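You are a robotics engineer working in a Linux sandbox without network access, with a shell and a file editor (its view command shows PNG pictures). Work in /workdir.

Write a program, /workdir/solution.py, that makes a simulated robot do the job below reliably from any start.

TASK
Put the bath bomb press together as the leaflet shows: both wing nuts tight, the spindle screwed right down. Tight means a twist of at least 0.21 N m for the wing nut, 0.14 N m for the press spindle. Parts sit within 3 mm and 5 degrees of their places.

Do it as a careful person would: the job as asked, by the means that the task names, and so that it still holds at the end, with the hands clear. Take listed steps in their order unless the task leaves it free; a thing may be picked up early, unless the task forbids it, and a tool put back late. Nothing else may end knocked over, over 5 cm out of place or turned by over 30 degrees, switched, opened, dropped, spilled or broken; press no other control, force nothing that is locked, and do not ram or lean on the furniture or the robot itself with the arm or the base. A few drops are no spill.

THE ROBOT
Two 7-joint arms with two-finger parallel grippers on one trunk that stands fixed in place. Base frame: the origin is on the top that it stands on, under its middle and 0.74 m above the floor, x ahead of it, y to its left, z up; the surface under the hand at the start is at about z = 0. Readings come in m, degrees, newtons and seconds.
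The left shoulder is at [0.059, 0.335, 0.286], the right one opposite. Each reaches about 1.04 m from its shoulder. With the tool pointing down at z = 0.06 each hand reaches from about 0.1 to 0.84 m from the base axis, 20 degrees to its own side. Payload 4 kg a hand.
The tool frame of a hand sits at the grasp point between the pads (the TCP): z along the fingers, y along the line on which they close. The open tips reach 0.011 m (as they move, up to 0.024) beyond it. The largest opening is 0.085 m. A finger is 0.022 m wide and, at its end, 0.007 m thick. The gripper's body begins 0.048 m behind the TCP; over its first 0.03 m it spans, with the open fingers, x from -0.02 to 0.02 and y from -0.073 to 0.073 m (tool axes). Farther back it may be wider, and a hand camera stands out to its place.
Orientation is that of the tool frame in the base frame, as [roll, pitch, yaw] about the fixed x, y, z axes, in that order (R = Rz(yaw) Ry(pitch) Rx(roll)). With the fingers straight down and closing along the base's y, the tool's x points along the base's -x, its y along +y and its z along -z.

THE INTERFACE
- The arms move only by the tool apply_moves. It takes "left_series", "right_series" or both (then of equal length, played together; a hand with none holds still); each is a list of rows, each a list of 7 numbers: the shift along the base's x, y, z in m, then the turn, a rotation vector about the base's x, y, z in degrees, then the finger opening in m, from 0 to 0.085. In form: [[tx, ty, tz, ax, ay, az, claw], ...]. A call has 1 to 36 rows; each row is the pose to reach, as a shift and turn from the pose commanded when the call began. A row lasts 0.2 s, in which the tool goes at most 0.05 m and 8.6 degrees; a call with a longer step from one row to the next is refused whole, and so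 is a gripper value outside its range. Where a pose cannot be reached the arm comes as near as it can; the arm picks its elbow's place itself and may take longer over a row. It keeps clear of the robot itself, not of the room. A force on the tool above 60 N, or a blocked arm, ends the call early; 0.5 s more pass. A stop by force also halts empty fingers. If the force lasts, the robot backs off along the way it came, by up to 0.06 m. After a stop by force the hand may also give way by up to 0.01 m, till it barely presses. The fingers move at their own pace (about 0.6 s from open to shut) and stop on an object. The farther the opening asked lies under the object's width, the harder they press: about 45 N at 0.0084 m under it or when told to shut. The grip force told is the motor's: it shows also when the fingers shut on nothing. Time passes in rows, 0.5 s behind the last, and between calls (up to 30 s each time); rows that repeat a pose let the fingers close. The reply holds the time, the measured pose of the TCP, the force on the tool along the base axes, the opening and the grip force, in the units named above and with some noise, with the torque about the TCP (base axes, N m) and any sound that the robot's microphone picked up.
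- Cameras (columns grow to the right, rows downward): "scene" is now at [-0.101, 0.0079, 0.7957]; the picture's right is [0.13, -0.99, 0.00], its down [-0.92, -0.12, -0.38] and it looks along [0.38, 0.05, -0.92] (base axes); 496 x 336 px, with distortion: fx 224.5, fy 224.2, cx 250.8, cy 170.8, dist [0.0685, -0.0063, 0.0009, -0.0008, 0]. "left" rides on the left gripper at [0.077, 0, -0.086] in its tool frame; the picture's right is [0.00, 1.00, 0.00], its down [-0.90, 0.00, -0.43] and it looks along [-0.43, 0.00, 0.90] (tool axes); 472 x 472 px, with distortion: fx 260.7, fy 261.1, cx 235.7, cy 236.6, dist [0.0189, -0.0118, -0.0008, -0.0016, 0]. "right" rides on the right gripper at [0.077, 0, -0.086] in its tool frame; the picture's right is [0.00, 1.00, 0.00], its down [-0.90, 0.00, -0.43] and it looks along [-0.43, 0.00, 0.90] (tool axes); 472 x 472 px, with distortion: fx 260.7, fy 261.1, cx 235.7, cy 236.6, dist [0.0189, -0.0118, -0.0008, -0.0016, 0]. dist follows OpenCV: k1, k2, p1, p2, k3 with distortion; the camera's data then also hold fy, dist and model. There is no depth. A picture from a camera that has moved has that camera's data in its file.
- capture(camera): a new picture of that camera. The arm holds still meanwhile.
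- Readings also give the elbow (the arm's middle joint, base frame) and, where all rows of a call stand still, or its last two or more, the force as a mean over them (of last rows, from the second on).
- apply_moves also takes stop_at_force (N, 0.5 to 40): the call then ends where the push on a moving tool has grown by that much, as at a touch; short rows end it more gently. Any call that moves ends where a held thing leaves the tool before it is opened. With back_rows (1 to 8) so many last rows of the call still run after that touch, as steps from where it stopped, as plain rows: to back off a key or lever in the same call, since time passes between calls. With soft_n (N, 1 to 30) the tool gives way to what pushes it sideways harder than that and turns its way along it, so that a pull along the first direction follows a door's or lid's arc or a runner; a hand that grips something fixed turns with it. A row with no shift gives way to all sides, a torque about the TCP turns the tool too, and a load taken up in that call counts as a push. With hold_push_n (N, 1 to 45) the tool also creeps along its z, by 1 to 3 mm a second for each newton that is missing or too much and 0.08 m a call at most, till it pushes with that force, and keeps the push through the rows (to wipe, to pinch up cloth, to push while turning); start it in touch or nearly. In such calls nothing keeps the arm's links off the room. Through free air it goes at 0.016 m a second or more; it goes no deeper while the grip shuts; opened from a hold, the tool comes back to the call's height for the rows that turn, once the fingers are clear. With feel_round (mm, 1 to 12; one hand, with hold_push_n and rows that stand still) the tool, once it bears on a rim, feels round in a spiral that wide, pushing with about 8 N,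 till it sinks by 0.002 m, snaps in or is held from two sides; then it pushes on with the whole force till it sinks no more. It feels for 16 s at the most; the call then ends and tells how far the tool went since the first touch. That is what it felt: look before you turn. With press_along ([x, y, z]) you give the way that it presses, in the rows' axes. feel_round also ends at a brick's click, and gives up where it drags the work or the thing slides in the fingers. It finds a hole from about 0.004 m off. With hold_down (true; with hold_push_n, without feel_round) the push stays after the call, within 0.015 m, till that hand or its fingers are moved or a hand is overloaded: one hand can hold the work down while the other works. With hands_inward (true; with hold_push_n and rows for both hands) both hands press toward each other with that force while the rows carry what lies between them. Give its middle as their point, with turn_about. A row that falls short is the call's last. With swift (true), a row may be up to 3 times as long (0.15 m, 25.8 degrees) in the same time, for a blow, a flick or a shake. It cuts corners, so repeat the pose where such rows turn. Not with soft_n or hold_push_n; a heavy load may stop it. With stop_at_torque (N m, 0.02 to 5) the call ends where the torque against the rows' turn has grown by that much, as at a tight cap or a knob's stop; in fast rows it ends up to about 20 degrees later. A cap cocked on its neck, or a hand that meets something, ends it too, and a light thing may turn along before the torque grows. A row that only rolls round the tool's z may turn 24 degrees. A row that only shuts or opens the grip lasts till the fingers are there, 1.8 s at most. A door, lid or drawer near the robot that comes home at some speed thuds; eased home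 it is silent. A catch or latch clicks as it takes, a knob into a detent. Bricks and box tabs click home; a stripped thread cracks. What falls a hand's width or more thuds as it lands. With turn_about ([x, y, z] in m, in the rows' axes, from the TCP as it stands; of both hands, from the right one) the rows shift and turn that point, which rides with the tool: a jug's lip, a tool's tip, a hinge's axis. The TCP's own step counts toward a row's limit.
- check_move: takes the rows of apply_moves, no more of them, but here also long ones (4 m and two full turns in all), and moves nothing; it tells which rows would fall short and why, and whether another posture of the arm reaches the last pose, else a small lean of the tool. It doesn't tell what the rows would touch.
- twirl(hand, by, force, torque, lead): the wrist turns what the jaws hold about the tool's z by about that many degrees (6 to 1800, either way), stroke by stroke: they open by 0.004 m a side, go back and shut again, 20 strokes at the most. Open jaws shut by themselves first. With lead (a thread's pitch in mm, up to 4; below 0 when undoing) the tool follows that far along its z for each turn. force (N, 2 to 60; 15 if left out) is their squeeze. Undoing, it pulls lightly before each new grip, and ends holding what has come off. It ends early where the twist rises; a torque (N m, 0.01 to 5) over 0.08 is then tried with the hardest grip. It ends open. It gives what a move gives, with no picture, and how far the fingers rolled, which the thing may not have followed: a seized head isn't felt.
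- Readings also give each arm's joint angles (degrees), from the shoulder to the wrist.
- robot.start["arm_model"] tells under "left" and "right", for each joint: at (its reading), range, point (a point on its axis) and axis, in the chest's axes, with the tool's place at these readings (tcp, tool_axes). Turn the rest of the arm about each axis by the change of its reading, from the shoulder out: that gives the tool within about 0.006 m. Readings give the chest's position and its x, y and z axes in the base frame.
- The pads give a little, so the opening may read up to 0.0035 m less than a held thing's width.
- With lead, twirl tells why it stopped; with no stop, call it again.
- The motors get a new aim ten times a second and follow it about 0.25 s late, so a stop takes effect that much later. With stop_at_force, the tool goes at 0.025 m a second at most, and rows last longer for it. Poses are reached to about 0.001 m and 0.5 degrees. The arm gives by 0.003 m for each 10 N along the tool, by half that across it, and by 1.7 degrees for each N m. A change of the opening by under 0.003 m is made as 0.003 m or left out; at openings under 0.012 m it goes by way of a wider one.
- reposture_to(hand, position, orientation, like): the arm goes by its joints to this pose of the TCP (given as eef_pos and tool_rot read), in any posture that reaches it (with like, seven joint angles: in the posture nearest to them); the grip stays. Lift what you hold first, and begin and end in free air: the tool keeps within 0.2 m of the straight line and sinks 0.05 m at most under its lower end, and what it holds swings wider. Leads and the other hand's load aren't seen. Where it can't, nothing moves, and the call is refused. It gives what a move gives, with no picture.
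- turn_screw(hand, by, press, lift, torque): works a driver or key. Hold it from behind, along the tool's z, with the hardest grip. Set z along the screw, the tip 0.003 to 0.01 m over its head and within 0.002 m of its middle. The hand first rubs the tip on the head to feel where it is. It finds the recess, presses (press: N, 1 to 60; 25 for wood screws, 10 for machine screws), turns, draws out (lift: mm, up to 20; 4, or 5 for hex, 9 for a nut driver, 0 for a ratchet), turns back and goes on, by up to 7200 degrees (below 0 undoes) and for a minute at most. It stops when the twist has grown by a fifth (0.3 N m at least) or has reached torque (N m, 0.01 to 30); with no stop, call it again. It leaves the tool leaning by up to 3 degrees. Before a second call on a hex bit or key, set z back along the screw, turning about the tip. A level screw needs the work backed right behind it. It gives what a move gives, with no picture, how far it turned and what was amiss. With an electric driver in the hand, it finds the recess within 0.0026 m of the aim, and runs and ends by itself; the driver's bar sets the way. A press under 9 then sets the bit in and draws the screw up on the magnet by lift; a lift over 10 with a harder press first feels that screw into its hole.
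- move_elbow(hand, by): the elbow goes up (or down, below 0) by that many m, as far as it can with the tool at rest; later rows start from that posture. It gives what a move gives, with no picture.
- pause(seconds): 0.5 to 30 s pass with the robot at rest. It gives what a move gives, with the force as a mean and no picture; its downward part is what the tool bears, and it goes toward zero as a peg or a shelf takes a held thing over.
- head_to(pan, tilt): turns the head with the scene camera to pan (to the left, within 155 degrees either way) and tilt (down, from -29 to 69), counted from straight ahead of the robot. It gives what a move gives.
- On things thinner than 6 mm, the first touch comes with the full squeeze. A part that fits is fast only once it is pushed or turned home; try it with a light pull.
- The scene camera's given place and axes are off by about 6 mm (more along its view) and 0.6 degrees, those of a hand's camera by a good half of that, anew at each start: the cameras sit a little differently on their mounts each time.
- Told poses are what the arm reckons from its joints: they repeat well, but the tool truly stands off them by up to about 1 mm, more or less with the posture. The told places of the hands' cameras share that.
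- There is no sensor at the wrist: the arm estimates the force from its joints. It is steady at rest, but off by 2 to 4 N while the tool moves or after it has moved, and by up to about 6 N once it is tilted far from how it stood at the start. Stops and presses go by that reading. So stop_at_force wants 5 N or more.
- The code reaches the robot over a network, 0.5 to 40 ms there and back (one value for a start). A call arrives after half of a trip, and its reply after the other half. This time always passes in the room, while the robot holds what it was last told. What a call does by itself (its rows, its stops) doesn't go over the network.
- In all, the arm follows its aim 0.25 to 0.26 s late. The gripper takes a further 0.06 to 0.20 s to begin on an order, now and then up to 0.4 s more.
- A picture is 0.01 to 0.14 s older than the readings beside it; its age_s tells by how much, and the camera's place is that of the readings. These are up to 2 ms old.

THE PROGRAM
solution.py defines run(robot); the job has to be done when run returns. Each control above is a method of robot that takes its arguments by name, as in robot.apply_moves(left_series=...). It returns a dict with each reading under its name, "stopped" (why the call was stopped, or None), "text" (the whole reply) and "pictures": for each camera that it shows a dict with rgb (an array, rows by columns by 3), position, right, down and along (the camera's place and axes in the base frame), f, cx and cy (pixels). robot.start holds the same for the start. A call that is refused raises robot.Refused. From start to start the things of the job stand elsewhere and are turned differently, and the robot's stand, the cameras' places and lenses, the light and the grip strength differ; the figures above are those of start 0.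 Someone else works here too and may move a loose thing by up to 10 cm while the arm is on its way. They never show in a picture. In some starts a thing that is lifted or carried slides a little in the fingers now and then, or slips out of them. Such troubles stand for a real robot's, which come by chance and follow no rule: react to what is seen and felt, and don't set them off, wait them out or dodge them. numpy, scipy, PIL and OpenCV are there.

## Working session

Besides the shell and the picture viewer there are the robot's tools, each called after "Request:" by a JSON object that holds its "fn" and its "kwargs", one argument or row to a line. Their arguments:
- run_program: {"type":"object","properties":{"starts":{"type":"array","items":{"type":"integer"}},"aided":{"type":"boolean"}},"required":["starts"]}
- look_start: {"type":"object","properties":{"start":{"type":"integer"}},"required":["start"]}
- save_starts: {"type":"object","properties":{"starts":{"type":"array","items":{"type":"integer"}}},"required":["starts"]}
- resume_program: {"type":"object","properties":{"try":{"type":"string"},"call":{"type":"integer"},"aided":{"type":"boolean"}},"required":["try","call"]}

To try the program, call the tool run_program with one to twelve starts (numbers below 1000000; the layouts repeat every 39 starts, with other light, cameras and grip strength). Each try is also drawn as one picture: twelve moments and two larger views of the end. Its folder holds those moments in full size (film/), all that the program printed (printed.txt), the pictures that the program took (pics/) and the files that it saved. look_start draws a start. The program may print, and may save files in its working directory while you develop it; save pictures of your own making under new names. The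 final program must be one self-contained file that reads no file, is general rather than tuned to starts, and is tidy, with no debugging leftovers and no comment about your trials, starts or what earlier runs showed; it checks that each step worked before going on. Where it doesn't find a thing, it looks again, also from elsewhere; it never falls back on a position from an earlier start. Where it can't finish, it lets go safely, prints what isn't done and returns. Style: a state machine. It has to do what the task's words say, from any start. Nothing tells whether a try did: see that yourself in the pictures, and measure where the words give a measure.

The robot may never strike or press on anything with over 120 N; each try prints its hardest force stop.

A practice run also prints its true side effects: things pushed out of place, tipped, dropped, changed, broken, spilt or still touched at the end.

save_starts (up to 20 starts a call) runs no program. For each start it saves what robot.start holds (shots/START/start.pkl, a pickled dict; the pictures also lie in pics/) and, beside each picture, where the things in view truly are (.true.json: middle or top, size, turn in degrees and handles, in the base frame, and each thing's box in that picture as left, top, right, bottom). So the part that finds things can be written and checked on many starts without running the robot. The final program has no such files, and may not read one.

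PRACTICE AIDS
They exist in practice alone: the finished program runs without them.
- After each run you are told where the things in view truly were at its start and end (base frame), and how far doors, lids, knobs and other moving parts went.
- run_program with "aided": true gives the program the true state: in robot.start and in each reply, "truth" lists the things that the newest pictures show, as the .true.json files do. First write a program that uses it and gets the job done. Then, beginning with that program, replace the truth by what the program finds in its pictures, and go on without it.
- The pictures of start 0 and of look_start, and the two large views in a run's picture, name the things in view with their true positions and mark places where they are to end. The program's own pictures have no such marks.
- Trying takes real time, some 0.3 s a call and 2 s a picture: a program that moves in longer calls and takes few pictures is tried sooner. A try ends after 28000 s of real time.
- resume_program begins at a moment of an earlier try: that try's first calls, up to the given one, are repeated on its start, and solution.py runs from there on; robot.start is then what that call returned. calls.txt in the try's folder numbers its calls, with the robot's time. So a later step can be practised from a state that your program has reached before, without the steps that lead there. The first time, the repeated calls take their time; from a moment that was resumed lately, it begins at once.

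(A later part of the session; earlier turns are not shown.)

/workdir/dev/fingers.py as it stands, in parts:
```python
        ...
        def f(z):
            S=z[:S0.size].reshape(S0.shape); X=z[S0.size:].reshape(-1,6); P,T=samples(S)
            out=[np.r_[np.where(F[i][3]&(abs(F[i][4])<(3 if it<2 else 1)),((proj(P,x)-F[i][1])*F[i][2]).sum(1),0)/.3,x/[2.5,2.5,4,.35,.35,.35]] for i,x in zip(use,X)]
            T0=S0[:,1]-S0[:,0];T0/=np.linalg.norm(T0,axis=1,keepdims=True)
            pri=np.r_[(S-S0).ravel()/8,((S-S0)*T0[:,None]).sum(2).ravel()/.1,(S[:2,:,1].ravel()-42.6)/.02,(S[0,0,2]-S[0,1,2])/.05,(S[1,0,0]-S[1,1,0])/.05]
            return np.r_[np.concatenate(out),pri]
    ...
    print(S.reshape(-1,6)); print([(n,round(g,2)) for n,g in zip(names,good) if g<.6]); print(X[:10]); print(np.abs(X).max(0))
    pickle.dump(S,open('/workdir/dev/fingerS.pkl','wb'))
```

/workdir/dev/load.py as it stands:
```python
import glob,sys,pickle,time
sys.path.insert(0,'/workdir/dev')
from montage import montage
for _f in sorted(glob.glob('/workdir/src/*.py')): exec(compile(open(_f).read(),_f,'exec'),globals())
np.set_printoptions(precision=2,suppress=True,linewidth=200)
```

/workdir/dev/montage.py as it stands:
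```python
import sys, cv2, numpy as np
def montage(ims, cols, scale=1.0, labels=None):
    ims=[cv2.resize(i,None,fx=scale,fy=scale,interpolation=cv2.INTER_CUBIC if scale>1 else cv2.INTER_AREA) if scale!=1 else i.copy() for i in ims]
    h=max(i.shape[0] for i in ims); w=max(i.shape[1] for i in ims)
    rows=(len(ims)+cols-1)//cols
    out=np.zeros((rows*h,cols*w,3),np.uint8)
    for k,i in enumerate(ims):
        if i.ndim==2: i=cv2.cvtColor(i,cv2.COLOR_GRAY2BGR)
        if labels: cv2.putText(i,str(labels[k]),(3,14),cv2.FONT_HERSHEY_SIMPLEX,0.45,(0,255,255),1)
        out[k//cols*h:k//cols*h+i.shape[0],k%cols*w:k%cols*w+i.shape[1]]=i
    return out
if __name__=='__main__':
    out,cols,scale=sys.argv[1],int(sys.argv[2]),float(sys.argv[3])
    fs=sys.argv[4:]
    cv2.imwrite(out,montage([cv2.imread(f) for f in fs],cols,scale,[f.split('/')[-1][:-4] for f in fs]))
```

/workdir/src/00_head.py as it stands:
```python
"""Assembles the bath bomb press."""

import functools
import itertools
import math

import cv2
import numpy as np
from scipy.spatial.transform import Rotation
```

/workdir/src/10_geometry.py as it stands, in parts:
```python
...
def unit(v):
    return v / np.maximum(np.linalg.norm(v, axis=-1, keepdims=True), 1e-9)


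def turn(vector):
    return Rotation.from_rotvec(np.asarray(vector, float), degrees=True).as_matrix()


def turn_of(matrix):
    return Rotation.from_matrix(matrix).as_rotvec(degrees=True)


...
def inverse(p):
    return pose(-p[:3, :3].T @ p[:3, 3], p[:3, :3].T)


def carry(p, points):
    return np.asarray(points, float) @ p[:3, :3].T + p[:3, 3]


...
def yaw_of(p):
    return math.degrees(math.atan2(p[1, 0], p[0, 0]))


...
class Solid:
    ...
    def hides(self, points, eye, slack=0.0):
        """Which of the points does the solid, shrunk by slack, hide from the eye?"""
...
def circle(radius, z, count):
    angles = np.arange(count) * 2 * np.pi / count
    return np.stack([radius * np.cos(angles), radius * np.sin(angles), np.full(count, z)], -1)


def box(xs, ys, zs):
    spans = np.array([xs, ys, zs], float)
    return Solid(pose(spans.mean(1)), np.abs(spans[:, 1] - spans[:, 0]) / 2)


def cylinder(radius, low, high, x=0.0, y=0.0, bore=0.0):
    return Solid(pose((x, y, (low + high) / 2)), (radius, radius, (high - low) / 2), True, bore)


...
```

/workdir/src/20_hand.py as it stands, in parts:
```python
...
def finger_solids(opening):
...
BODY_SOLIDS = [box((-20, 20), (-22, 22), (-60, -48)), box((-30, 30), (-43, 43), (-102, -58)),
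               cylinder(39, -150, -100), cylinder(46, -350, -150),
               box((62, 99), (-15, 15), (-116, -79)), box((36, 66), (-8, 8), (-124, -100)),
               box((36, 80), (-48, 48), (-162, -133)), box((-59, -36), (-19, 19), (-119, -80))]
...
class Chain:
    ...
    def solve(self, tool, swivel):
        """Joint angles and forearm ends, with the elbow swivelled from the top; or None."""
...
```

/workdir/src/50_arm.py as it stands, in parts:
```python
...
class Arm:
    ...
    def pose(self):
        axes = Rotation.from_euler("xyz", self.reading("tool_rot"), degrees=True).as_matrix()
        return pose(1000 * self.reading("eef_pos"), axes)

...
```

```bash
cd /workdir; head -24 runs/007_start0/printed.txt | cut -c1-170; ls runs/007_start0; cat > /tmp/t.py <<'EOF'
exec(open('/workdir/dev/load.py').read())
L=pickle.load(open('runs/007_start0/log.pkl','rb'))
ims=[]
for n,k,r in L:
    if n in('apply_moves','reposture_to','start'): last=r
    if n=='capture':
        h=k['camera'];p=r['pictures'][h]
        T=pose(1000*np.array(last[h+'_eef_pos']),Rotation.from_euler('xyz',last[h+'_tool_rot'],degrees=True).as_matrix())
        C=pose(1000*p['position'],np.array([p['right'],p['down'],p['along']]).T)
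        D=inverse(T)@C
        a=np.arcsin(0.43)
        C0=np.array([[0,1,0],[-np.cos(a),0,-np.sin(a)],[-np.sin(a),0,np.cos(a)]]).T
        print(h,D[:3,3],turn_of(D[:3,:3]@C0.T),'world',T[:3,:3]@(D[:3,3]-[77,0,-86.5]),round(yaw_of(T)))
        ims.append(p['rgb'][::-1,::-1,::-1].copy())
cv2.imwrite('/tmp/m.png',montage(ims[:18],6,.66))
EOF
python3 /tmp/t.py
```

```text
/workdir/runs/007_start0 True
    DETOUR left [ -7.8  31.9 -43.1  82.8  22.   74.  142.9] [-40.45   7.44   0.    99.87   0.01  72.68 -49.55]
left 0 [-36.3   7.4   5.3 100.   -1.   72.9 -48.2] [ 4.15 -0.04  5.3   0.13 -1.01  0.22  1.35] [-0.4 -0.2 -0.2] 0.3 13.0 25
    DETOUR right [ -0.1  19.  -38.1  80.4  11.7  84.6 142.4] [-32.21   2.69  -0.   105.21   0.    72.11 -57.78]
right 0 [-26.5   2.8   6.4 105.1  -0.6  72.4 -56.9] [ 5.71  0.11  6.4  -0.11 -0.6   0.29  0.88] [ 0.6 -0.1 -0.4] 0.32 25.7 52
left 0 [  0.3   8.7 -39.6 129.4  -5.5  39.8 -26.7] [-35.93   2.74 -39.6   -0.87   8.9   -1.19  -9.53] [-0.62  0.22 -0.12] 0.23 29.4 58
left 0 [ 25.2  14.6 -26.2 103.6   6.2  70.4 -72.3] [-21.62   1.83 -26.2   -0.58   5.91   0.13  -6.82] [ 0.35  0.57 -0.12] 0.43 30.9 62
left 0 [ 30.6   4.9 -25.4 118.5   8.1  55.8 -96.5] [-24.23   1.27 -25.4   -0.94   2.39   0.47  -2.54] [ 0.56 -0.19 -0.08] 0.27 32.1 65
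left 0 [  28.5   16.8  -19.3  107.3    2.3   65.2 -110.6] [-15.33   1.4  -19.3   -0.59   5.45  -0.03  -6.23] [ 0.08 -0.39 -0.51] 0.07 33.4 68
left 15 [  63.5   24.4   -9.2   95.3   16.6   82.2 -175.1] [-27.77  -2.22 -40.09  -0.07  13.22   2.7  -15.58] [-0.39  0.32  0.59] 0.23 35.4 72
left 15 [  96.7   10.2   30.1  114.    10.9   63.7 -174.9] [-19.23  -4.73 -24.28   0.72   7.07   1.02  -8.21] [-0.02  0.47 -0.49] 0.28 36.8 75
    DETOUR left [  96.7   10.2   30.1  114.    10.9   63.7 -174.9] [ 74.5  -11.45   0.   137.55  23.5   44.09 141.34]
left 0 [ 72.9 -11.6  -1.1 137.8  23.3  43.7 141.8] [-1.6  -0.15 -1.1   0.25 -0.2  -0.39  0.46] [-0.69  0.86 -0.57] 0.15 57.2 110
left 0 [ 62.   16.5   8.  113.7   5.1  56.  151.2] [ 6.02  0.    8.   -0.07 -2.48 -0.11  3.37] [ 1.37 -0.84  0.36] 0.09 58.9 114
left 0 [ 75.9  19.5  14.7 113.7  10.9  57.  115.2] [11.48  0.08 14.7   0.45 -4.74 -1.1   5.92] [-0.73 -0.38  0.17] 0.4 60.2 118
left 0 [ 75.1  -3.1  16.3 127.4   9.7  48.6  90.9] [16.46 -0.84 16.3   0.68  1.1  -0.17 -0.93] [0.45 0.61 0.14] 0.3 61.8 121
left 0 [ 89.9  18.4  13.3 106.4  16.   70.8  44.4] [10.33  0.06 13.3   0.43 -3.16 -1.4   4.13] [-1.2  -0.26 -0.75] 0.32 63.4 126
left 0 [ 81.   20.1  17.4 102.4   7.8  72.1  41.7] [12.46  0.08 17.4   0.41 -5.19 -1.    6.67] [1.14 0.75 0.46] 0.27 64.5 128
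left 0 [ 95.7  14.9  23.2 108.1  12.8  68.6  23.4] [18.4   0.27 23.2   0.64 -5.19 -1.76  6.99] [-0.45 -0.3   0.11] 0.23 65.5 131
left 0 [ 70.9   1.7  34.4 120.6  -9.4  55.8  42.3] [32.46 -0.56 34.4   0.8  -1.57  0.39  2.69] [ 0.67 -0.22  0.18] 0.27 67.3 135
left 0 [85.3 28.8 36.3 92.7 -4.3 80.7 -5.1] [ 24.03   2.63  36.3    1.05 -12.88  -0.59  15.26] [-0.24  0.01 -0.53] 0.4 69.0 138
left 0 [ 62.2   9.1  42.  118.2 -22.4  62.2   9. ] [35.92  1.04 42.    1.05 -6.34  2.9   9.09] [-0.52  0.75 -0.19] 0.45 70.8 142
left 0 [ 22.1  17.1  81.  101.4 -17.2  76.4 -27.7] [ 62.55   9.66  81.     1.53 -17.21   3.72  21.85] [-0.7 -0.4  1.1] 0.42 74.4 148
right 0 [ 18.2  34.7 -32.   83.7  -8.2  70.2 -53.5] [-19.25   4.01 -32.    -0.9   17.15  -4.18 -14.61] [-0.37  0.39 -0.28] 0.21 78.5 154
calls.txt
film
film.png
log.pkl
pics
printed.txt
solution.py
left [ 76.05  -0.1  -86.7 ] [-0.01  0.08 -0.05] world [-0.1  -0.95  0.2 ] 90
right [ 77.44   0.15 -88.11] [-0.03 -0.16 -0.05] world [-0.15 -0.45  1.6 ] -90
left [ 76.8    0.86 -86.7 ] [ 0.1  -0.05 -0.08] world [-0.32 -0.77  0.34] -9
left [ 76.73   0.56 -86.7 ] [ 0.14 -0.03 -0.06] world [-0.06 -0.64  0.14] 19
left [ 76.56   0.64 -86.96] [ 0.04  0.01 -0.02] world [-0.01 -0.78  0.44] 36
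left [ 76.53  -0.   -86.91] [ 0.01  0.08 -0.11] world [-0.17 -0.44  0.4 ] 62
left [ 76.57  -0.09 -86.84] [-0.    0.12 -0.  ] world [-0.07 -0.53  0.14] 99
left [ 76.27  -0.24 -87.15] [-0.02  0.12 -0.04] world [-0.19 -0.88  0.46] 104
left [ 76.13  -0.27 -86.69] [-0.11  0.09 -0.05] world [ 0.23 -0.81  0.39] 127
left [ 76.4   -0.37 -86.94] [-0.12  0.04 -0.06] world [ 0.34 -0.67  0.35] 152
left [ 76.89  -0.68 -86.82] [-0.09  0.03 -0.09] world [ 0.03 -0.74  0.14] 176
left [ 77.29  -0.35 -86.79] [-0.09 -0.1  -0.07] world [-0.17 -0.43  0.28] -155
left [ 77.02  -0.45 -87.17] [-0.07 -0.08  0.01] world [ 0.16 -0.5   0.61] -128
left [ 77.27  -0.35 -86.89] [-0.01 -0.16 -0.1 ] world [ 0.2  -0.48  0.28] -109
left [ 77.37  -0.24 -86.82] [-0.07 -0.15 -0.04] world [ 0.09 -0.49  0.24] -100
left [ 77.48   0.33 -86.43] [ 0.07 -0.16 -0.05] world [-0.18 -0.55  0.01] -74
left [ 76.93   0.45 -86.86] [ 0.04 -0.09 -0.13] world [-0.36 -0.39  0.25] -42
left [ 76.87   1.1  -86.6 ] [ 0.08  0.01 -0.13] world [-0.41 -0.96  0.37] -18
right [ 76.11   0.32 -87.89] [ 0.11 -0.05 -0.14] world [-0.38 -0.53  1.54] -8
right [ 76.96  -0.04 -87.74] [ 0.11  0.03 -0.09] world [-0.3  -0.32  1.16] 14
right [ 76.25  -0.05 -87.81] [ 0.09  0.11 -0.06] world [-0.38 -0.68  1.29] 51
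right [ 75.85  -0.33 -87.73] [ 0.04  0.1  -0.1 ] world [-0.32 -0.94  1.4 ] 72
right [ 76.95  -0.11 -88.12] [ 0.07  0.09 -0.08] world [-0.44 -0.46  1.5 ] 98
right [ 75.89  -0.78 -87.36] [-0.1   0.04 -0.1 ] world [-0.15 -0.87  1.35] 120
right [ 76.67  -0.57 -87.79] [-0.04  0.04 -0.05] world [ 0.12 -0.68  1.27] 139
right [ 76.07  -0.98 -87.73] [-0.15  0.04 -0.05] world [ 0.07 -1.04  1.5 ] 150
right [ 77.54  -0.37 -87.61] [-0.12 -0.04 -0.09] world [-0.15 -0.59  1.14] -174
right [ 77.12  -0.44 -87.92] [-0.08 -0.04 -0.09] world [ 0.04 -0.6   1.36] -156
right [ 76.93  -0.24 -87.83] [-0.06 -0.12 -0.01] world [ 0.07 -0.6   1.21] -139
right [ 77.4    0.56 -88.37] [-0.04 -0.12 -0.09] world [-0.48 -0.51  1.86] -106
right [ 77.5   -0.18 -87.95] [ 0.03 -0.14 -0.03] world [ 0.07 -0.43  1.48] -88
right [ 76.68   0.18 -87.92] [-0.01 -0.15  0.  ] world [-0.29 -0.58  1.31] -68
right [ 77.1    0.86 -88.09] [ 0.11 -0.11 -0.11] world [-0.13 -0.58  1.71] -55
right [ 76.44   0.59 -88.09] [ 0.07 -0.05 -0.03] world [-0.69 -0.55  1.55] -32
```

View /tmp/m.png

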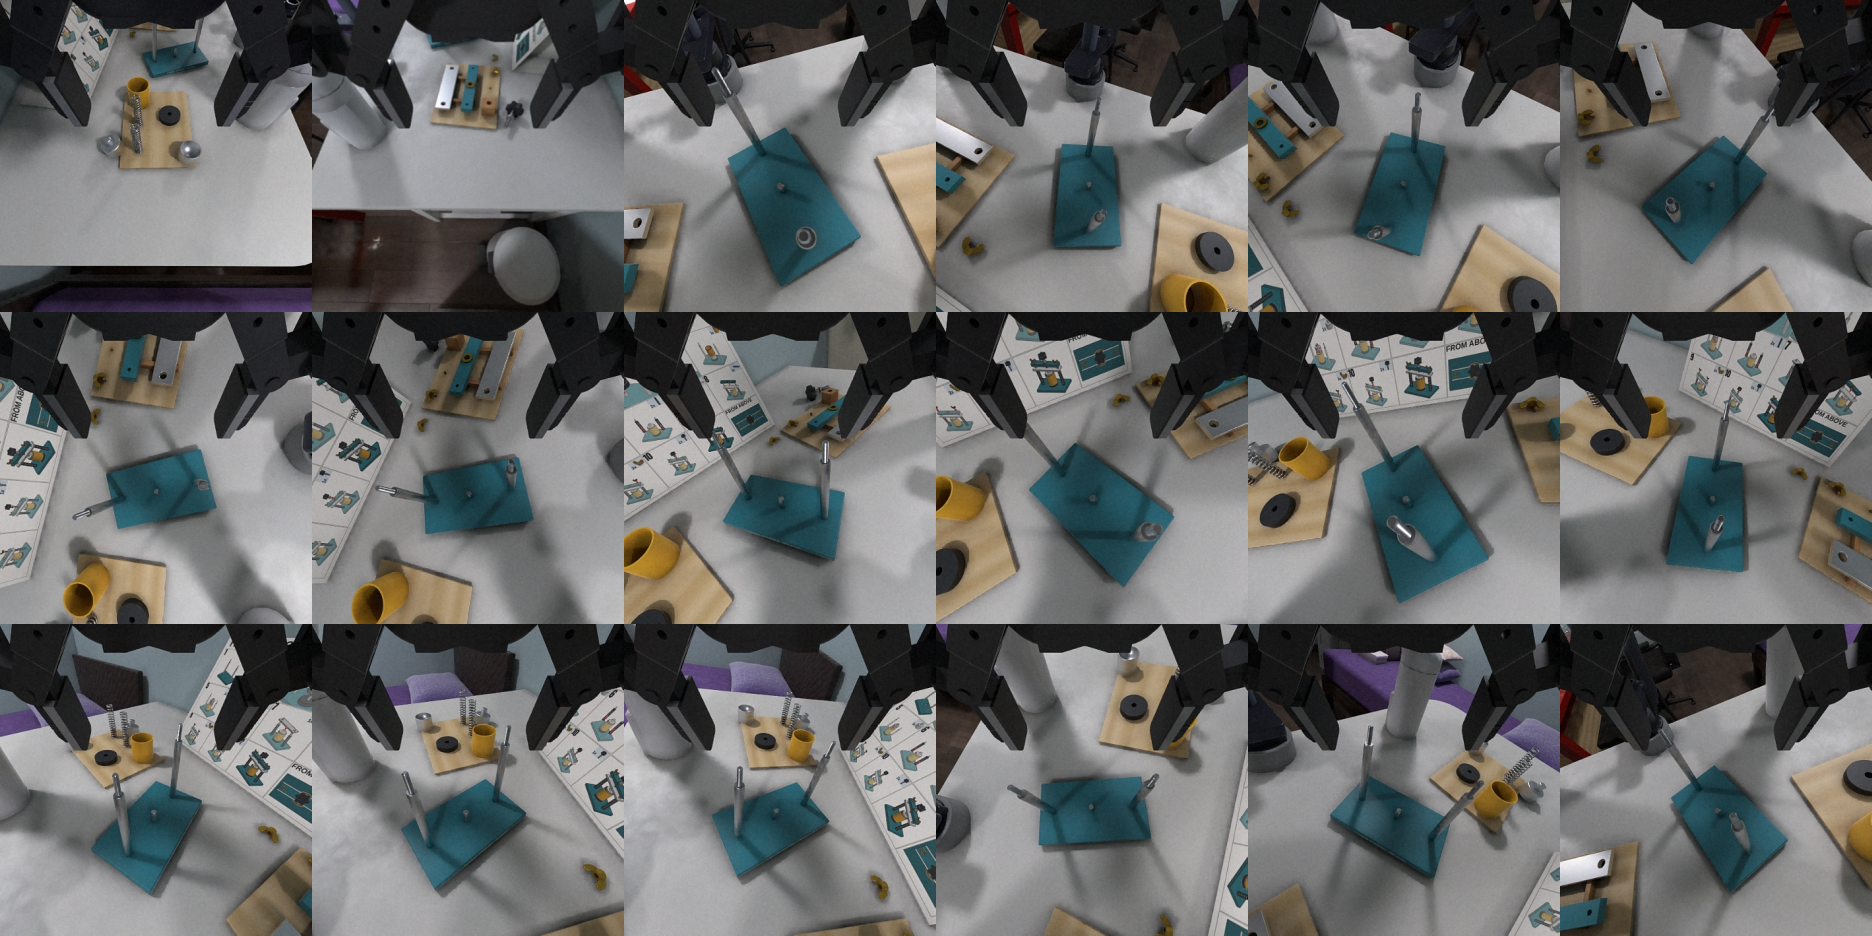

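```bash
cd /workdir; cat > /tmp/t.py <<'EOF'
exec(open('/workdir/dev/load.py').read())
L=pickle.load(open('runs/007_start0/log.pkl','rb'))
ims=[r['pictures'][k['camera']]['rgb'][::-1,::-1,::-1].copy() for n,k,r in L if n=='capture']
def C(i,x,y,w=100,h=100,s=4.6): return cv2.resize((255*np.clip(ims[i][y:y+h,x:x+w]/200.,0,1)**.8).astype(np.uint8),None,fx=s,fy=s,interpolation=cv2.INTER_CUBIC)
cv2.imwrite('/tmp/m.png',montage([C(2,230,310),C(2,115,110),C(10,190,290),C(6,100,260),C(12,130,215),C(12,165,310),C(16,220,250),C(10,190,230)],4))
EOF
python3 /tmp/t.py
```

```text
(no output)
```

View /tmp/m.png

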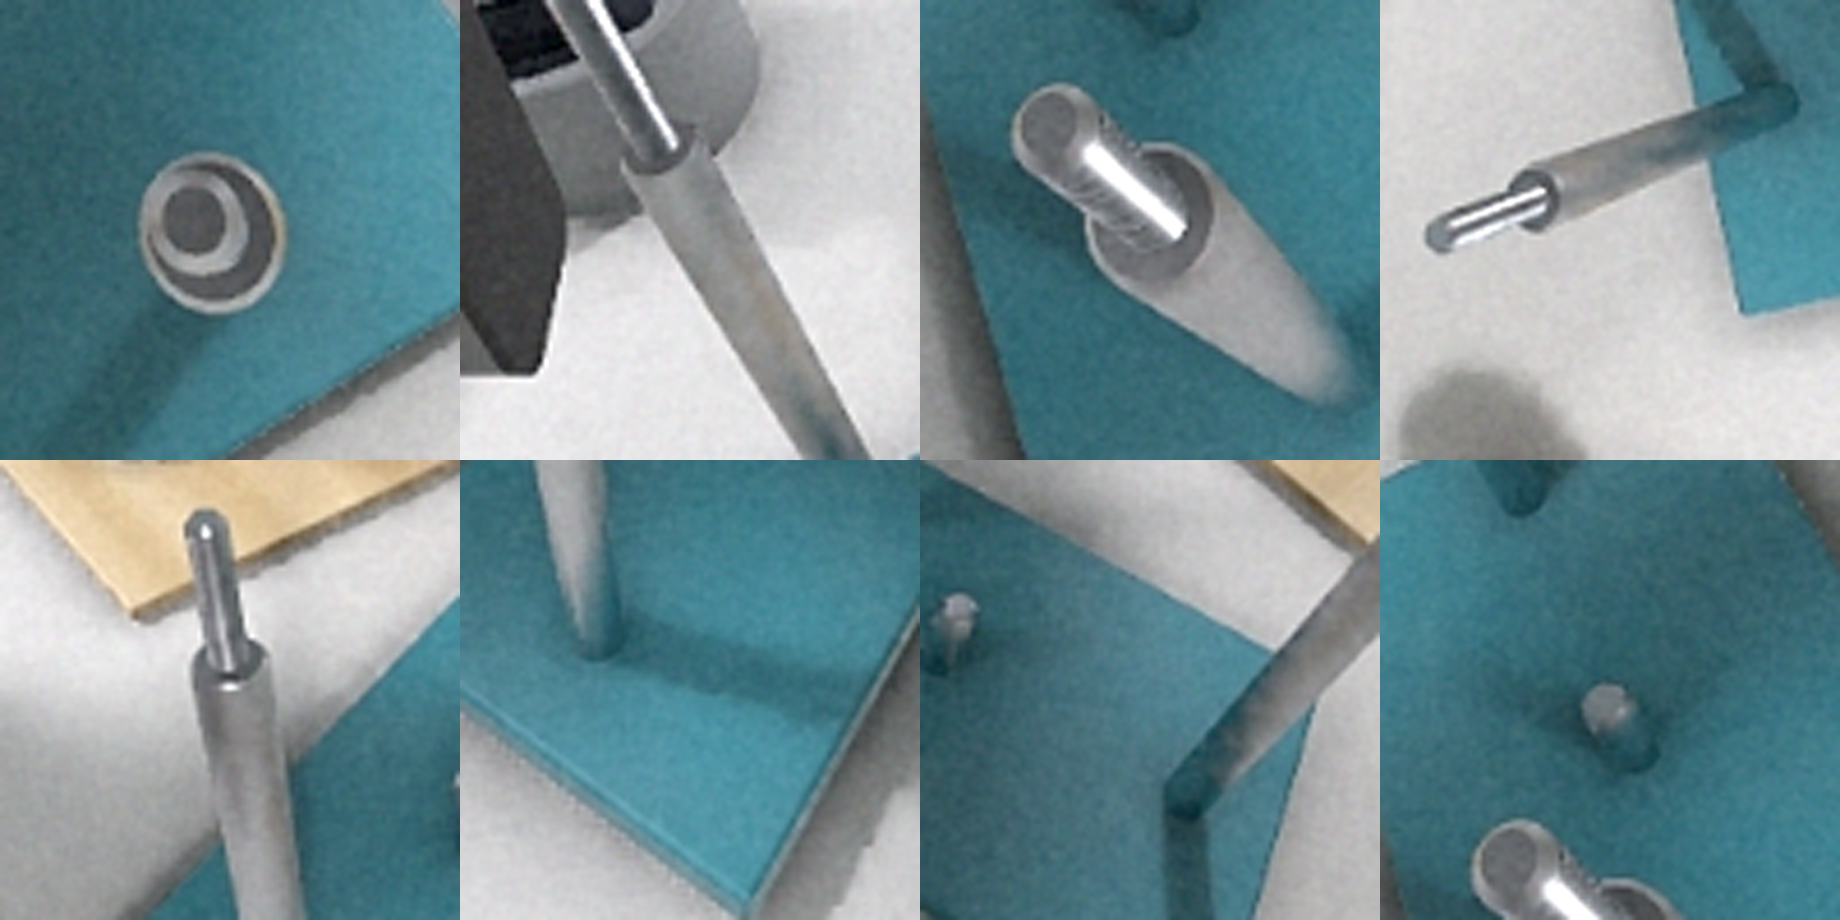

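```bash
cd /workdir; cat > src/30_vision.py <<'EOF'
# ---------------------------------------------------------------- pictures and model fitting

def ramp(value, low, high):
    return np.clip((value - low) / (high - low), 0, 1)


def sample(image, pixels):
    """The image's values at the pixels, between pixel centres too."""
    flat = pixels.reshape(-1, 2).astype(np.float32)
    count = len(flat)
    flat = np.resize(flat, (count // 1024 + 1, 1024, 2))
    values = cv2.remap(image, flat, None, cv2.INTER_LINEAR, borderMode=cv2.BORDER_REPLICATE)
    return values.reshape(-1, *image.shape[2:])[:count].reshape(*pixels.shape[:-1], *image.shape[2:])


def told_camera(picture):
    return pose(1000 * np.array(picture["position"]),
                np.array([picture["right"], picture["down"], picture["along"]]).T)


def white_of(picture):
    """The colour of the bare table, which fills most of the picture's middle."""
    height, width = picture["rgb"].shape[:2]
    pixels = picture["rgb"][height // 6:height * 5 // 6, width // 6:width * 5 // 6]
    pixels = pixels.reshape(-1, 3).astype(float) + 1
    pixels = pixels[pixels.sum(1) > np.median(pixels.sum(1))]
    tints = pixels / pixels.sum(1, keepdims=True)
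    plain = np.abs(tints - np.median(tints, 0)).sum(1)
    return np.median(pixels[plain <= np.median(plain)], 0)


class View:
    """A white-balanced picture with its camera's pose and the solids that block it."""

    def __init__(self, picture, camera, white, blinds=()):
        self.camera, self.eye, self.blinds = camera, camera[:3, 3], list(blinds)
        self.focal = np.array([picture["f"], picture.get("fy", picture["f"])])
        self.centre = np.array([picture["cx"], picture["cy"]])
        self.lens = np.array(picture.get("dist", np.zeros(5)), float)
        self.size = np.array(picture["rgb"].shape[1::-1])
        self.rgb = cv2.GaussianBlur((picture["rgb"] / white).astype(np.float32), (0, 0), 0.6)

    def project(self, points):
        local = (points - self.eye) @ self.camera[:3, :3]
        depth = np.maximum(local[..., 2], 1.0)
        u, v = (np.clip(local[..., k] / depth, -1.6, 1.6) for k in (0, 1))
        k1, k2, p1, p2 = self.lens[:4]
        square = u * u + v * v
        gain = 1 + square * (k1 + k2 * square)
        return np.stack([u * gain + 2 * p1 * u * v + p2 * (square + 2 * u * u),
                         v * gain + 2 * p2 * u * v + p1 * (square + 2 * v * v)], -1) * self.focal + self.centre

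    def within(self, pixels, border=3):
        return ((pixels > border) & (pixels < self.size - 1 - border)).all(-1)

    def across(self, points, tangents):
        """The pixels of edge points and the picture's directions across the edges there."""
        pixels = self.project(points)
        along = unit(self.project(points + 0.2 * tangents) - pixels)
        return pixels, np.stack([along[..., 1], -along[..., 0]], -1)

    @functools.cached_property
    def hues(self):
        """How much each pixel looks like each kind of surface, from 0 to 1."""
        red, green, blue = np.moveaxis(cv2.GaussianBlur(self.rgb, (0, 0), 0.7), -1, 0)
        light = (red + green + blue) / 3
        warm = (red - blue) / (red + blue + 0.06)
        cool = (green + blue - 2 * red) / (green + blue + 2 * red + 0.12)
        return {"teal": ramp(cool, 0.10, 0.25),
                "yellow": ramp(warm, 0.38, 0.52),
                "wood": ramp(warm, 0.10, 0.18) * ramp(warm, 0.52, 0.42),
                "dark": ramp(light, 0.5, 0.36) * ramp(np.abs(warm), 0.25, 0.15),
                "steel": ramp(np.abs(warm), 0.2, 0.1) * ramp(light, 0.15, 0.3)}

    def edge_near(self, pixels, normals, reach, hue):
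        """For each pixel the offset along its normal to the likeliest edge, and that edge's clarity."""
        offsets = np.arange(-reach - 2, reach + 2.01, 0.5)
        lines = pixels[:, None] + normals[:, None] * offsets[:, None]
        side = normals[:, None, ::-1] * [1, -1]
        profile = sum(sample(self.rgb, lines + k * side) for k in (-1, 0, 1)) / 3
        slope = np.linalg.norm(profile[:, 3:-1] - profile[:, 1:-3], axis=-1)
        clarity = slope[:, 2:-2] / (profile[:, 4:-4].mean(-1) + 0.25)
        merit = np.sqrt(clarity) * np.exp(-0.5 * (offsets[4:-4] / reach) ** 2)
        if hue:
            member = sample(self.hues[hue], lines)
            merit *= 0.4 + np.abs(member[:, 8:] - member[:, :-8])
        merit *= (slope[:, 2:-2] >= slope[:, 1:-3]) & (slope[:, 2:-2] > slope[:, 3:-1])
        rows, best = np.arange(len(pixels)), merit.argmax(1)
        a, b, c = (slope[rows, best + k] for k in (1, 2, 3))
        offset = offsets[best + 4] + np.clip(0.25 * (a - c) / np.minimum(a - 2 * b + c, -1e-6), -0.5, 0.5)
        return offset, np.where(merit[rows, best] > 0, ramp(clarity[rows, best], 0.04, 0.14), 0)


# An edge sample is a row of seven: point, tangent and a radius. With a radius, the point
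# lies on a cylinder's axis and stands for its outline on one side, as a camera sees it.

def stroke(corners, spacing=4.0):
    rows = []
    for a, b in itertools.pairwise(np.asarray(corners, float)):
        count = max(1, round(np.linalg.norm(b - a) / spacing))
        rows += [[*(a + (b - a) * (k + 0.5) / count), *unit(b - a), 0] for k in range(count)]
    return np.array(rows)


def rim(radius, z, x=0.0, y=0.0, spacing=3.0):
    points = circle(radius, z, max(14, round(6.3 * radius / spacing)))
    return np.c_[points + [x, y, 0], np.cross(Z, points) / radius, np.zeros(len(points))]


def flanks(radius, low, high, x=0.0, spacing=3.0):
    axis = stroke([(x, 0, low), (x, 0, high)], spacing)[:, :6]
    return np.concatenate([np.c_[axis, np.full(len(axis), side * radius)] for side in (-1, 1)])


def oblong(half_x, half_y, z, x=0.0, y=0.0, spacing=5.0):
    signs = [(-1, -1), (1, -1), (1, 1), (-1, 1), (-1, -1)]
    return stroke([(x + a * half_x, y + b * half_y, z) for a, b in signs], spacing)


class Shape:
    """A part's solids, the edges that show in a picture, and its colour."""

    def __init__(self, solids, edges, hue=None):
        self.solids, self.edges, self.hue = solids, np.concatenate(edges), hue

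    def at(self, p):
        return [solid.at(p) for solid in self.solids]

    @functools.cached_property
    def skin(self):
        return np.concatenate([solid.skin(5) for solid in self.solids])

    def outline(self, p, view, others=()):
        """Points and tangents of the edges that the view shows of the shape at pose p."""
        points, tangents = carry(p, self.edges[:, :3]), self.edges[:, 3:6] @ p[:3, :3].T
        radius = self.edges[:, 6:]
        toward = view.eye - points
        toward -= tangents * (toward * tangents).sum(1, keepdims=True)
        lean = np.abs(radius) / np.maximum(np.linalg.norm(toward, axis=1, keepdims=True), 1e-6)
        points = points + np.abs(radius) * np.minimum(lean, 1) * unit(toward)
        points += radius * np.sqrt(np.maximum(1 - lean ** 2, 0)) * np.cross(tangents, unit(toward))
        seen = (lean[:, 0] < 0.7) & view.within(view.project(points))
        seen &= np.linalg.norm(np.cross(tangents, unit(view.eye - points)), axis=1) > 0.2
        for solids, slack in ((self.at(p), 0.35), (view.blinds, -1.0), (others, 0.35)):
            for solid in solids:
                seen[seen] = ~solid.hides(points[seen], view.eye, slack)
        return points[seen], tangents[seen]


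class Fit(typing.NamedTuple):
    pose: np.ndarray
    support: float
    count: int


def pixel_rates(view, points, normals, centre):
    """How the points' pixels move along the normals with a shift and a turn about the centre."""
    pixels = view.project(points)
    shift = np.stack([((view.project(points + 0.1 * axis) - pixels) * normals).sum(1) / 0.1
                      for axis in (X, Y, Z)], 1)
    return np.c_[shift, np.radians(np.cross(points - centre, shift))]


def fit(shape, start, views, spread, reaches=(6, 4, 2.5, 1.5, 1.5), others=(), axes=None, prior=None):
    """Draws a shape's edges onto the pictures' edges.

    spread tells how far the pose may stray from the prior: three shifts and three turns,
    along the given axes. The fit's support is the share of the edges that were found.
    """
    prior = start if prior is None else prior
    frame = np.kron(np.eye(2), np.eye(3) if axes is None else axes)
    stiffness = frame @ np.diag(1 / np.square(spread)) @ frame.T
    p, support, count = start, 0.0, 0
    for reach in reaches:
        rates, offsets, clarity = [], [], []
        for view in views:
            points, tangents = shape.outline(p, view, others)
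            if len(points):
                pixels, normals = view.across(points, tangents)
                offset, clear = view.edge_near(pixels, normals, reach, shape.hue)
                rates.append(pixel_rates(view, points, normals, p[:3, 3]))
                offsets.append(offset)
                clarity.append(clear)
        if not rates:
            return Fit(p, 0.0, 0)
        rates, offsets, clarity = map(np.concatenate, (rates, offsets, clarity))
        strayed = np.r_[p[:3, 3] - prior[:3, 3], turn_of(p[:3, :3] @ prior[:3, :3].T)]
        change = np.zeros(6)
        for scale in (reach, reach / 2, reach / 3, reach / 3):
            weights = clarity / (1 + ((offsets - rates @ change) / scale) ** 2) / scale ** 2 / 4
            change = np.linalg.solve(rates.T @ (weights[:, None] * rates) + stiffness,
                                     rates.T @ (weights * offsets) - stiffness @ strayed)
        p = pose(p[:3, 3] + change[:3], turn(change[3:]) @ p[:3, :3])
        support = float(np.mean(clarity * np.exp(-0.5 * ((offsets - rates @ change) / 0.6) ** 2)))
        count = len(offsets)
    return Fit(p, support, count)
EOF
cat >> dev/load.py <<'EOF'
import fingers as FG
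from scipy.optimize import least_squares
A_=np.arcsin(0.43)
MOUNT0=pose([77,0,-86.5],np.array([[0,1,0],[-np.cos(A_),0,-np.sin(A_)],[-np.sin(A_),0,np.cos(A_)]]).T)
def tool_of(r,h): return pose(1000*np.array(r[h+'_eef_pos']),Rotation.from_euler('xyz',r[h+'_tool_rot'],degrees=True).as_matrix())
def shots(path):
    out=[]
    for i,(n,k,r) in enumerate(pickle.load(open(path,'rb'))):
        if isinstance(r,dict) and 'left_eef_pos' in r: last=r
        if n=='capture':
            h=k['camera']; out.append(dict(i=i,side=h,pic=r['pictures'][h],tool=tool_of(last,h) if h!='scene' else None,read=last,tag=r.get('tag'),truth=r.get('truth'),width=1000*last.get(h+'_gripper_width',0)))
    return out
def tpose(t): 
    R=turn(Z*t['yaw']); return pose(1000*np.array(t['centre'])-Z*500*t['size'][2],R)
def draw(view,items,crop=None,S=3,others=(),gain=170):
    im=np.clip(view.rgb[:,:,::-1]*gain,0,255).astype(np.uint8)
    pts=[view.project(sh.outline(p,view,others)[0]) for sh,p in items]
    x0=y0=0
    if crop:
        a=np.concatenate(pts) if sum(map(len,pts)) else view.project(items[0][1][:3,3])[None]
        c=(a.min(0)+a.max(0))/2; x0,y0=np.clip(c-crop/2,0,view.size-crop).astype(int); im=im[y0:y0+crop,x0:x0+crop]
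    im=cv2.resize(im,None,fx=S,fy=S,interpolation=cv2.INTER_CUBIC)
    for k,q in enumerate(pts):
        for u in q: cv2.circle(im,tuple(np.round(((u-[x0,y0]+.5)*S-.5)*8).astype(int)),7,[(0,0,255),(0,255,0),(255,0,255),(255,0,0)][k%4],-1,cv2.LINE_AA,3)
    return im
EOF
sed -i 's/^import math/import math\nimport typing/' src/00_head.py
cat > /tmp/t.py <<'EOF'
exec(open('/workdir/dev/load.py').read())
SH=shots('runs/007_start0/log.pkl'); S=pickle.load(open('dev/fingerS.pkl','rb'))
def base(d):
    h,px,pr,ph,sr,nr,nh,hx,hy=d
    so=[box((-hx,hx),(-hy,hy),(0,h)),cylinder(nr,h,nh)]; e=[oblong(hx,hy,h),flanks(nr,h+8,nh-1),rim(nr,nh-1)]
    for x in(-px,px):
        so+=[cylinder(pr,h,ph,x),cylinder(sr,ph,168,x)]; e+=[flanks(pr,h+20,ph-1,x,5),rim(pr,ph,x),flanks(sr,ph+3,166,x,2),rim(sr,168,x)]
    return so,e
d0=np.array([12,70,6,142,3,5,36,95,55.])
mounts={};views=[]
for h in('left','right'):
    xs=[]
    for s in SH:
        if s['side']==h: xs.append(FG.fit(cv2.GaussianBlur(s['pic']['rgb'].astype(np.float32).mean(2),(0,0),.6),np.delete(S,[5,9],0))[0])
    x=np.median(xs,0); print(h,x,np.std(xs,0))
    mounts[h]=MOUNT0@pose(x[:3],turn(x[3:]).T)
B=tpose(SH[2]['truth'][0]); print(B[:3,3],yaw_of(B))
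def mk(s,mode):
    h=s['side'];T=s['tool'] if mode=='tool' else told_camera(s['pic'])@inverse(MOUNT0)
    return View(s['pic'],T@mounts[h],white_of(s['pic']),[x.at(T) for x in finger_solids(85)+BODY_SOLIDS[:2]])
V=[mk(s,'tool') for s in SH[2:]]
d=d0.copy(); P=[B]*len(V)
for it in range(6):
    sh=Shape(*base(d),'teal')
    P=[fit(sh,p,[v],(2,2,2,.3,.3,1),prior=B).pose for p,v in zip(P,V)]
    # dims update by finite differences on edge sets with equal sampling
    H=np.zeros((9,9));g=np.zeros(9)
    import copy
    for p,v in zip(P,V):
        def pts(dd):
            so,e=base(dd); e=np.concatenate(e)
            return e
        e0=pts(d); es=[pts(d+1e-3*np.eye(9)[k]) for k in range(9)]
        if any(len(e)!=len(e0) for e in es): d=d+0.013; print('resample'); break
        def world(e):
            s2=Shape([], [e]); v2=copy.copy(v); v2.blinds=[]; v2.within=lambda px,border=3: np.ones(len(px),bool)
            points,t=carry(p,e[:,:3]),e[:,3:6]@p[:3,:3].T; r=e[:,6:]; tw=v.eye-points; tw-=t*(tw*t).sum(1,keepdims=True); lean=np.abs(r)/np.linalg.norm(tw,axis=1,keepdims=True)
            return points+np.abs(r)*np.minimum(lean,1)*unit(tw)+r*np.sqrt(np.maximum(1-lean**2,0))*np.cross(t,unit(tw)),t
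        W,T=world(e0); vis=sh.outline(p,v)[0]
        m=np.array([np.abs(vis-w).sum(1).min()<1e-6 for w in W])
        px,n=v.across(W[m],T[m]); off,cl=v.edge_near(px,n,3 if it<4 else 1.5,'teal')
        J=np.stack([((v.project(world(e)[0][m])-px)*n).sum(1)/1e-3 for e in es],1); Jp=pixel_rates(v,W[m],n,p[:3,3])
        w=cl/(1+(off/.7)**2); A=Jp.T@(w[:,None]*Jp)+np.diag(1/np.square([1,1,1,.2,.2,.3])); Bm=Jp.T@(w[:,None]*J)
        H+=J.T@(w[:,None]*J)-Bm.T@np.linalg.solve(A,Bm); g+=J.T@(w*off)-Bm.T@np.linalg.solve(A,Jp.T@(w*off))
    pr=np.diag([.01]*7+[1e6,1e6]); d=d+1.3*np.linalg.solve(H+pr,g); print(d)
sh=Shape(*base(d),'teal')
for mode in('tool','cam'):
    V=[mk(s,mode) for s in SH[2:]]
    F=[fit(sh,p,[v],(2,2,2,.3,.3,1),prior=B) for p,v in zip(P,V)]
    R=np.array([np.r_[carry(f.pose,[0,0,100])-carry(B,[0,0,100]),turn_of(f.pose[:3,:3]@B[:3,:3].T),f.support] for f in F])
    for h in('left','right'):
        m=np.array([s['side']==h for s in SH[2:]]); print(mode,h,R[m].mean(0),R[m].std(0))
        Tl=np.array([s['tool'][:3,:3] for s in SH[2:]])[m]; A=np.concatenate([np.c_[np.eye(3),t] for t in Tl]); x=np.linalg.lstsq(A,R[m,:3].ravel(),rcond=None)[0]
        print('    world off',x[:3],'tool off',x[3:],'res',(R[m,:3].ravel()-A@x).reshape(-1,3).std(0))
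cv2.imwrite('/tmp/m.png',montage([draw(V[i],[(sh,F[i].pose)],300,2) for i in(4,6,10,20,24,28)],3))
EOF
time python3 /tmp/t.py
```

```text
left [-2.29  0.94  4.    0.04 -0.01  0.05] [0.2  0.09 0.06 0.06 0.09 0.03]
right [ 1.18  1.83 -2.33 -0.25 -0.62  0.15] [0.11 0.09 0.03 0.05 0.04 0.03]
[265.  102.    0.5] 19.0
[ 12.88  69.84   5.8  142.09   2.85   4.28  38.16  95.    55.  ]
[ 13.34  69.8    5.78 142.18   2.8    4.06  39.67  95.    55.  ]
[ 13.51  69.82   5.77 142.19   2.77   3.98  40.38  95.    55.  ]
[ 13.62  69.85   5.77 142.21   2.76   3.94  40.72  95.    55.  ]
[ 13.67  69.85   5.78 142.25   2.81   3.94  40.92  95.    55.  ]
[ 13.73  69.85   5.78 142.31   2.85   3.94  41.01  95.    55.  ]
tool left [-0.33 -0.18 -0.35  0.08  0.01  0.27  0.78] [0.53 0.46 0.33 0.07 0.08 0.07 0.03]
    world off [-0.27 -0.08 -1.19] tool off [ 0.43 -0.11 -0.91] res [0.3  0.24 0.39]
tool right [ 0.4  -0.62 -0.38  0.01  0.01  0.25  0.69] [0.35 0.48 0.42 0.11 0.09 0.13 0.06]
    world off [ 0.35 -0.52 -1.12] tool off [ 0.15 -0.13 -0.79] res [0.37 0.31 0.44]
cam left [-0.42 -0.4   0.02  0.17 -0.    0.34  0.78] [0.39 0.35 0.39 0.06 0.08 0.06 0.03]
    world off [-0.39 -0.35 -0.43] tool off [ 0.24  0.01 -0.49] res [0.32 0.23 0.43]
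cam right [ 0.17 -0.8   1.    0.1  -0.    0.31  0.68] [0.32 0.44 0.5  0.13 0.1  0.16 0.06]
    world off [ 0.13 -0.74  0.46] tool off [-0.11 -0.05 -0.55] res [0.35 0.4  0.49]
real	0m16.894s
user	0m15.972s
sys	0m1.189s
```

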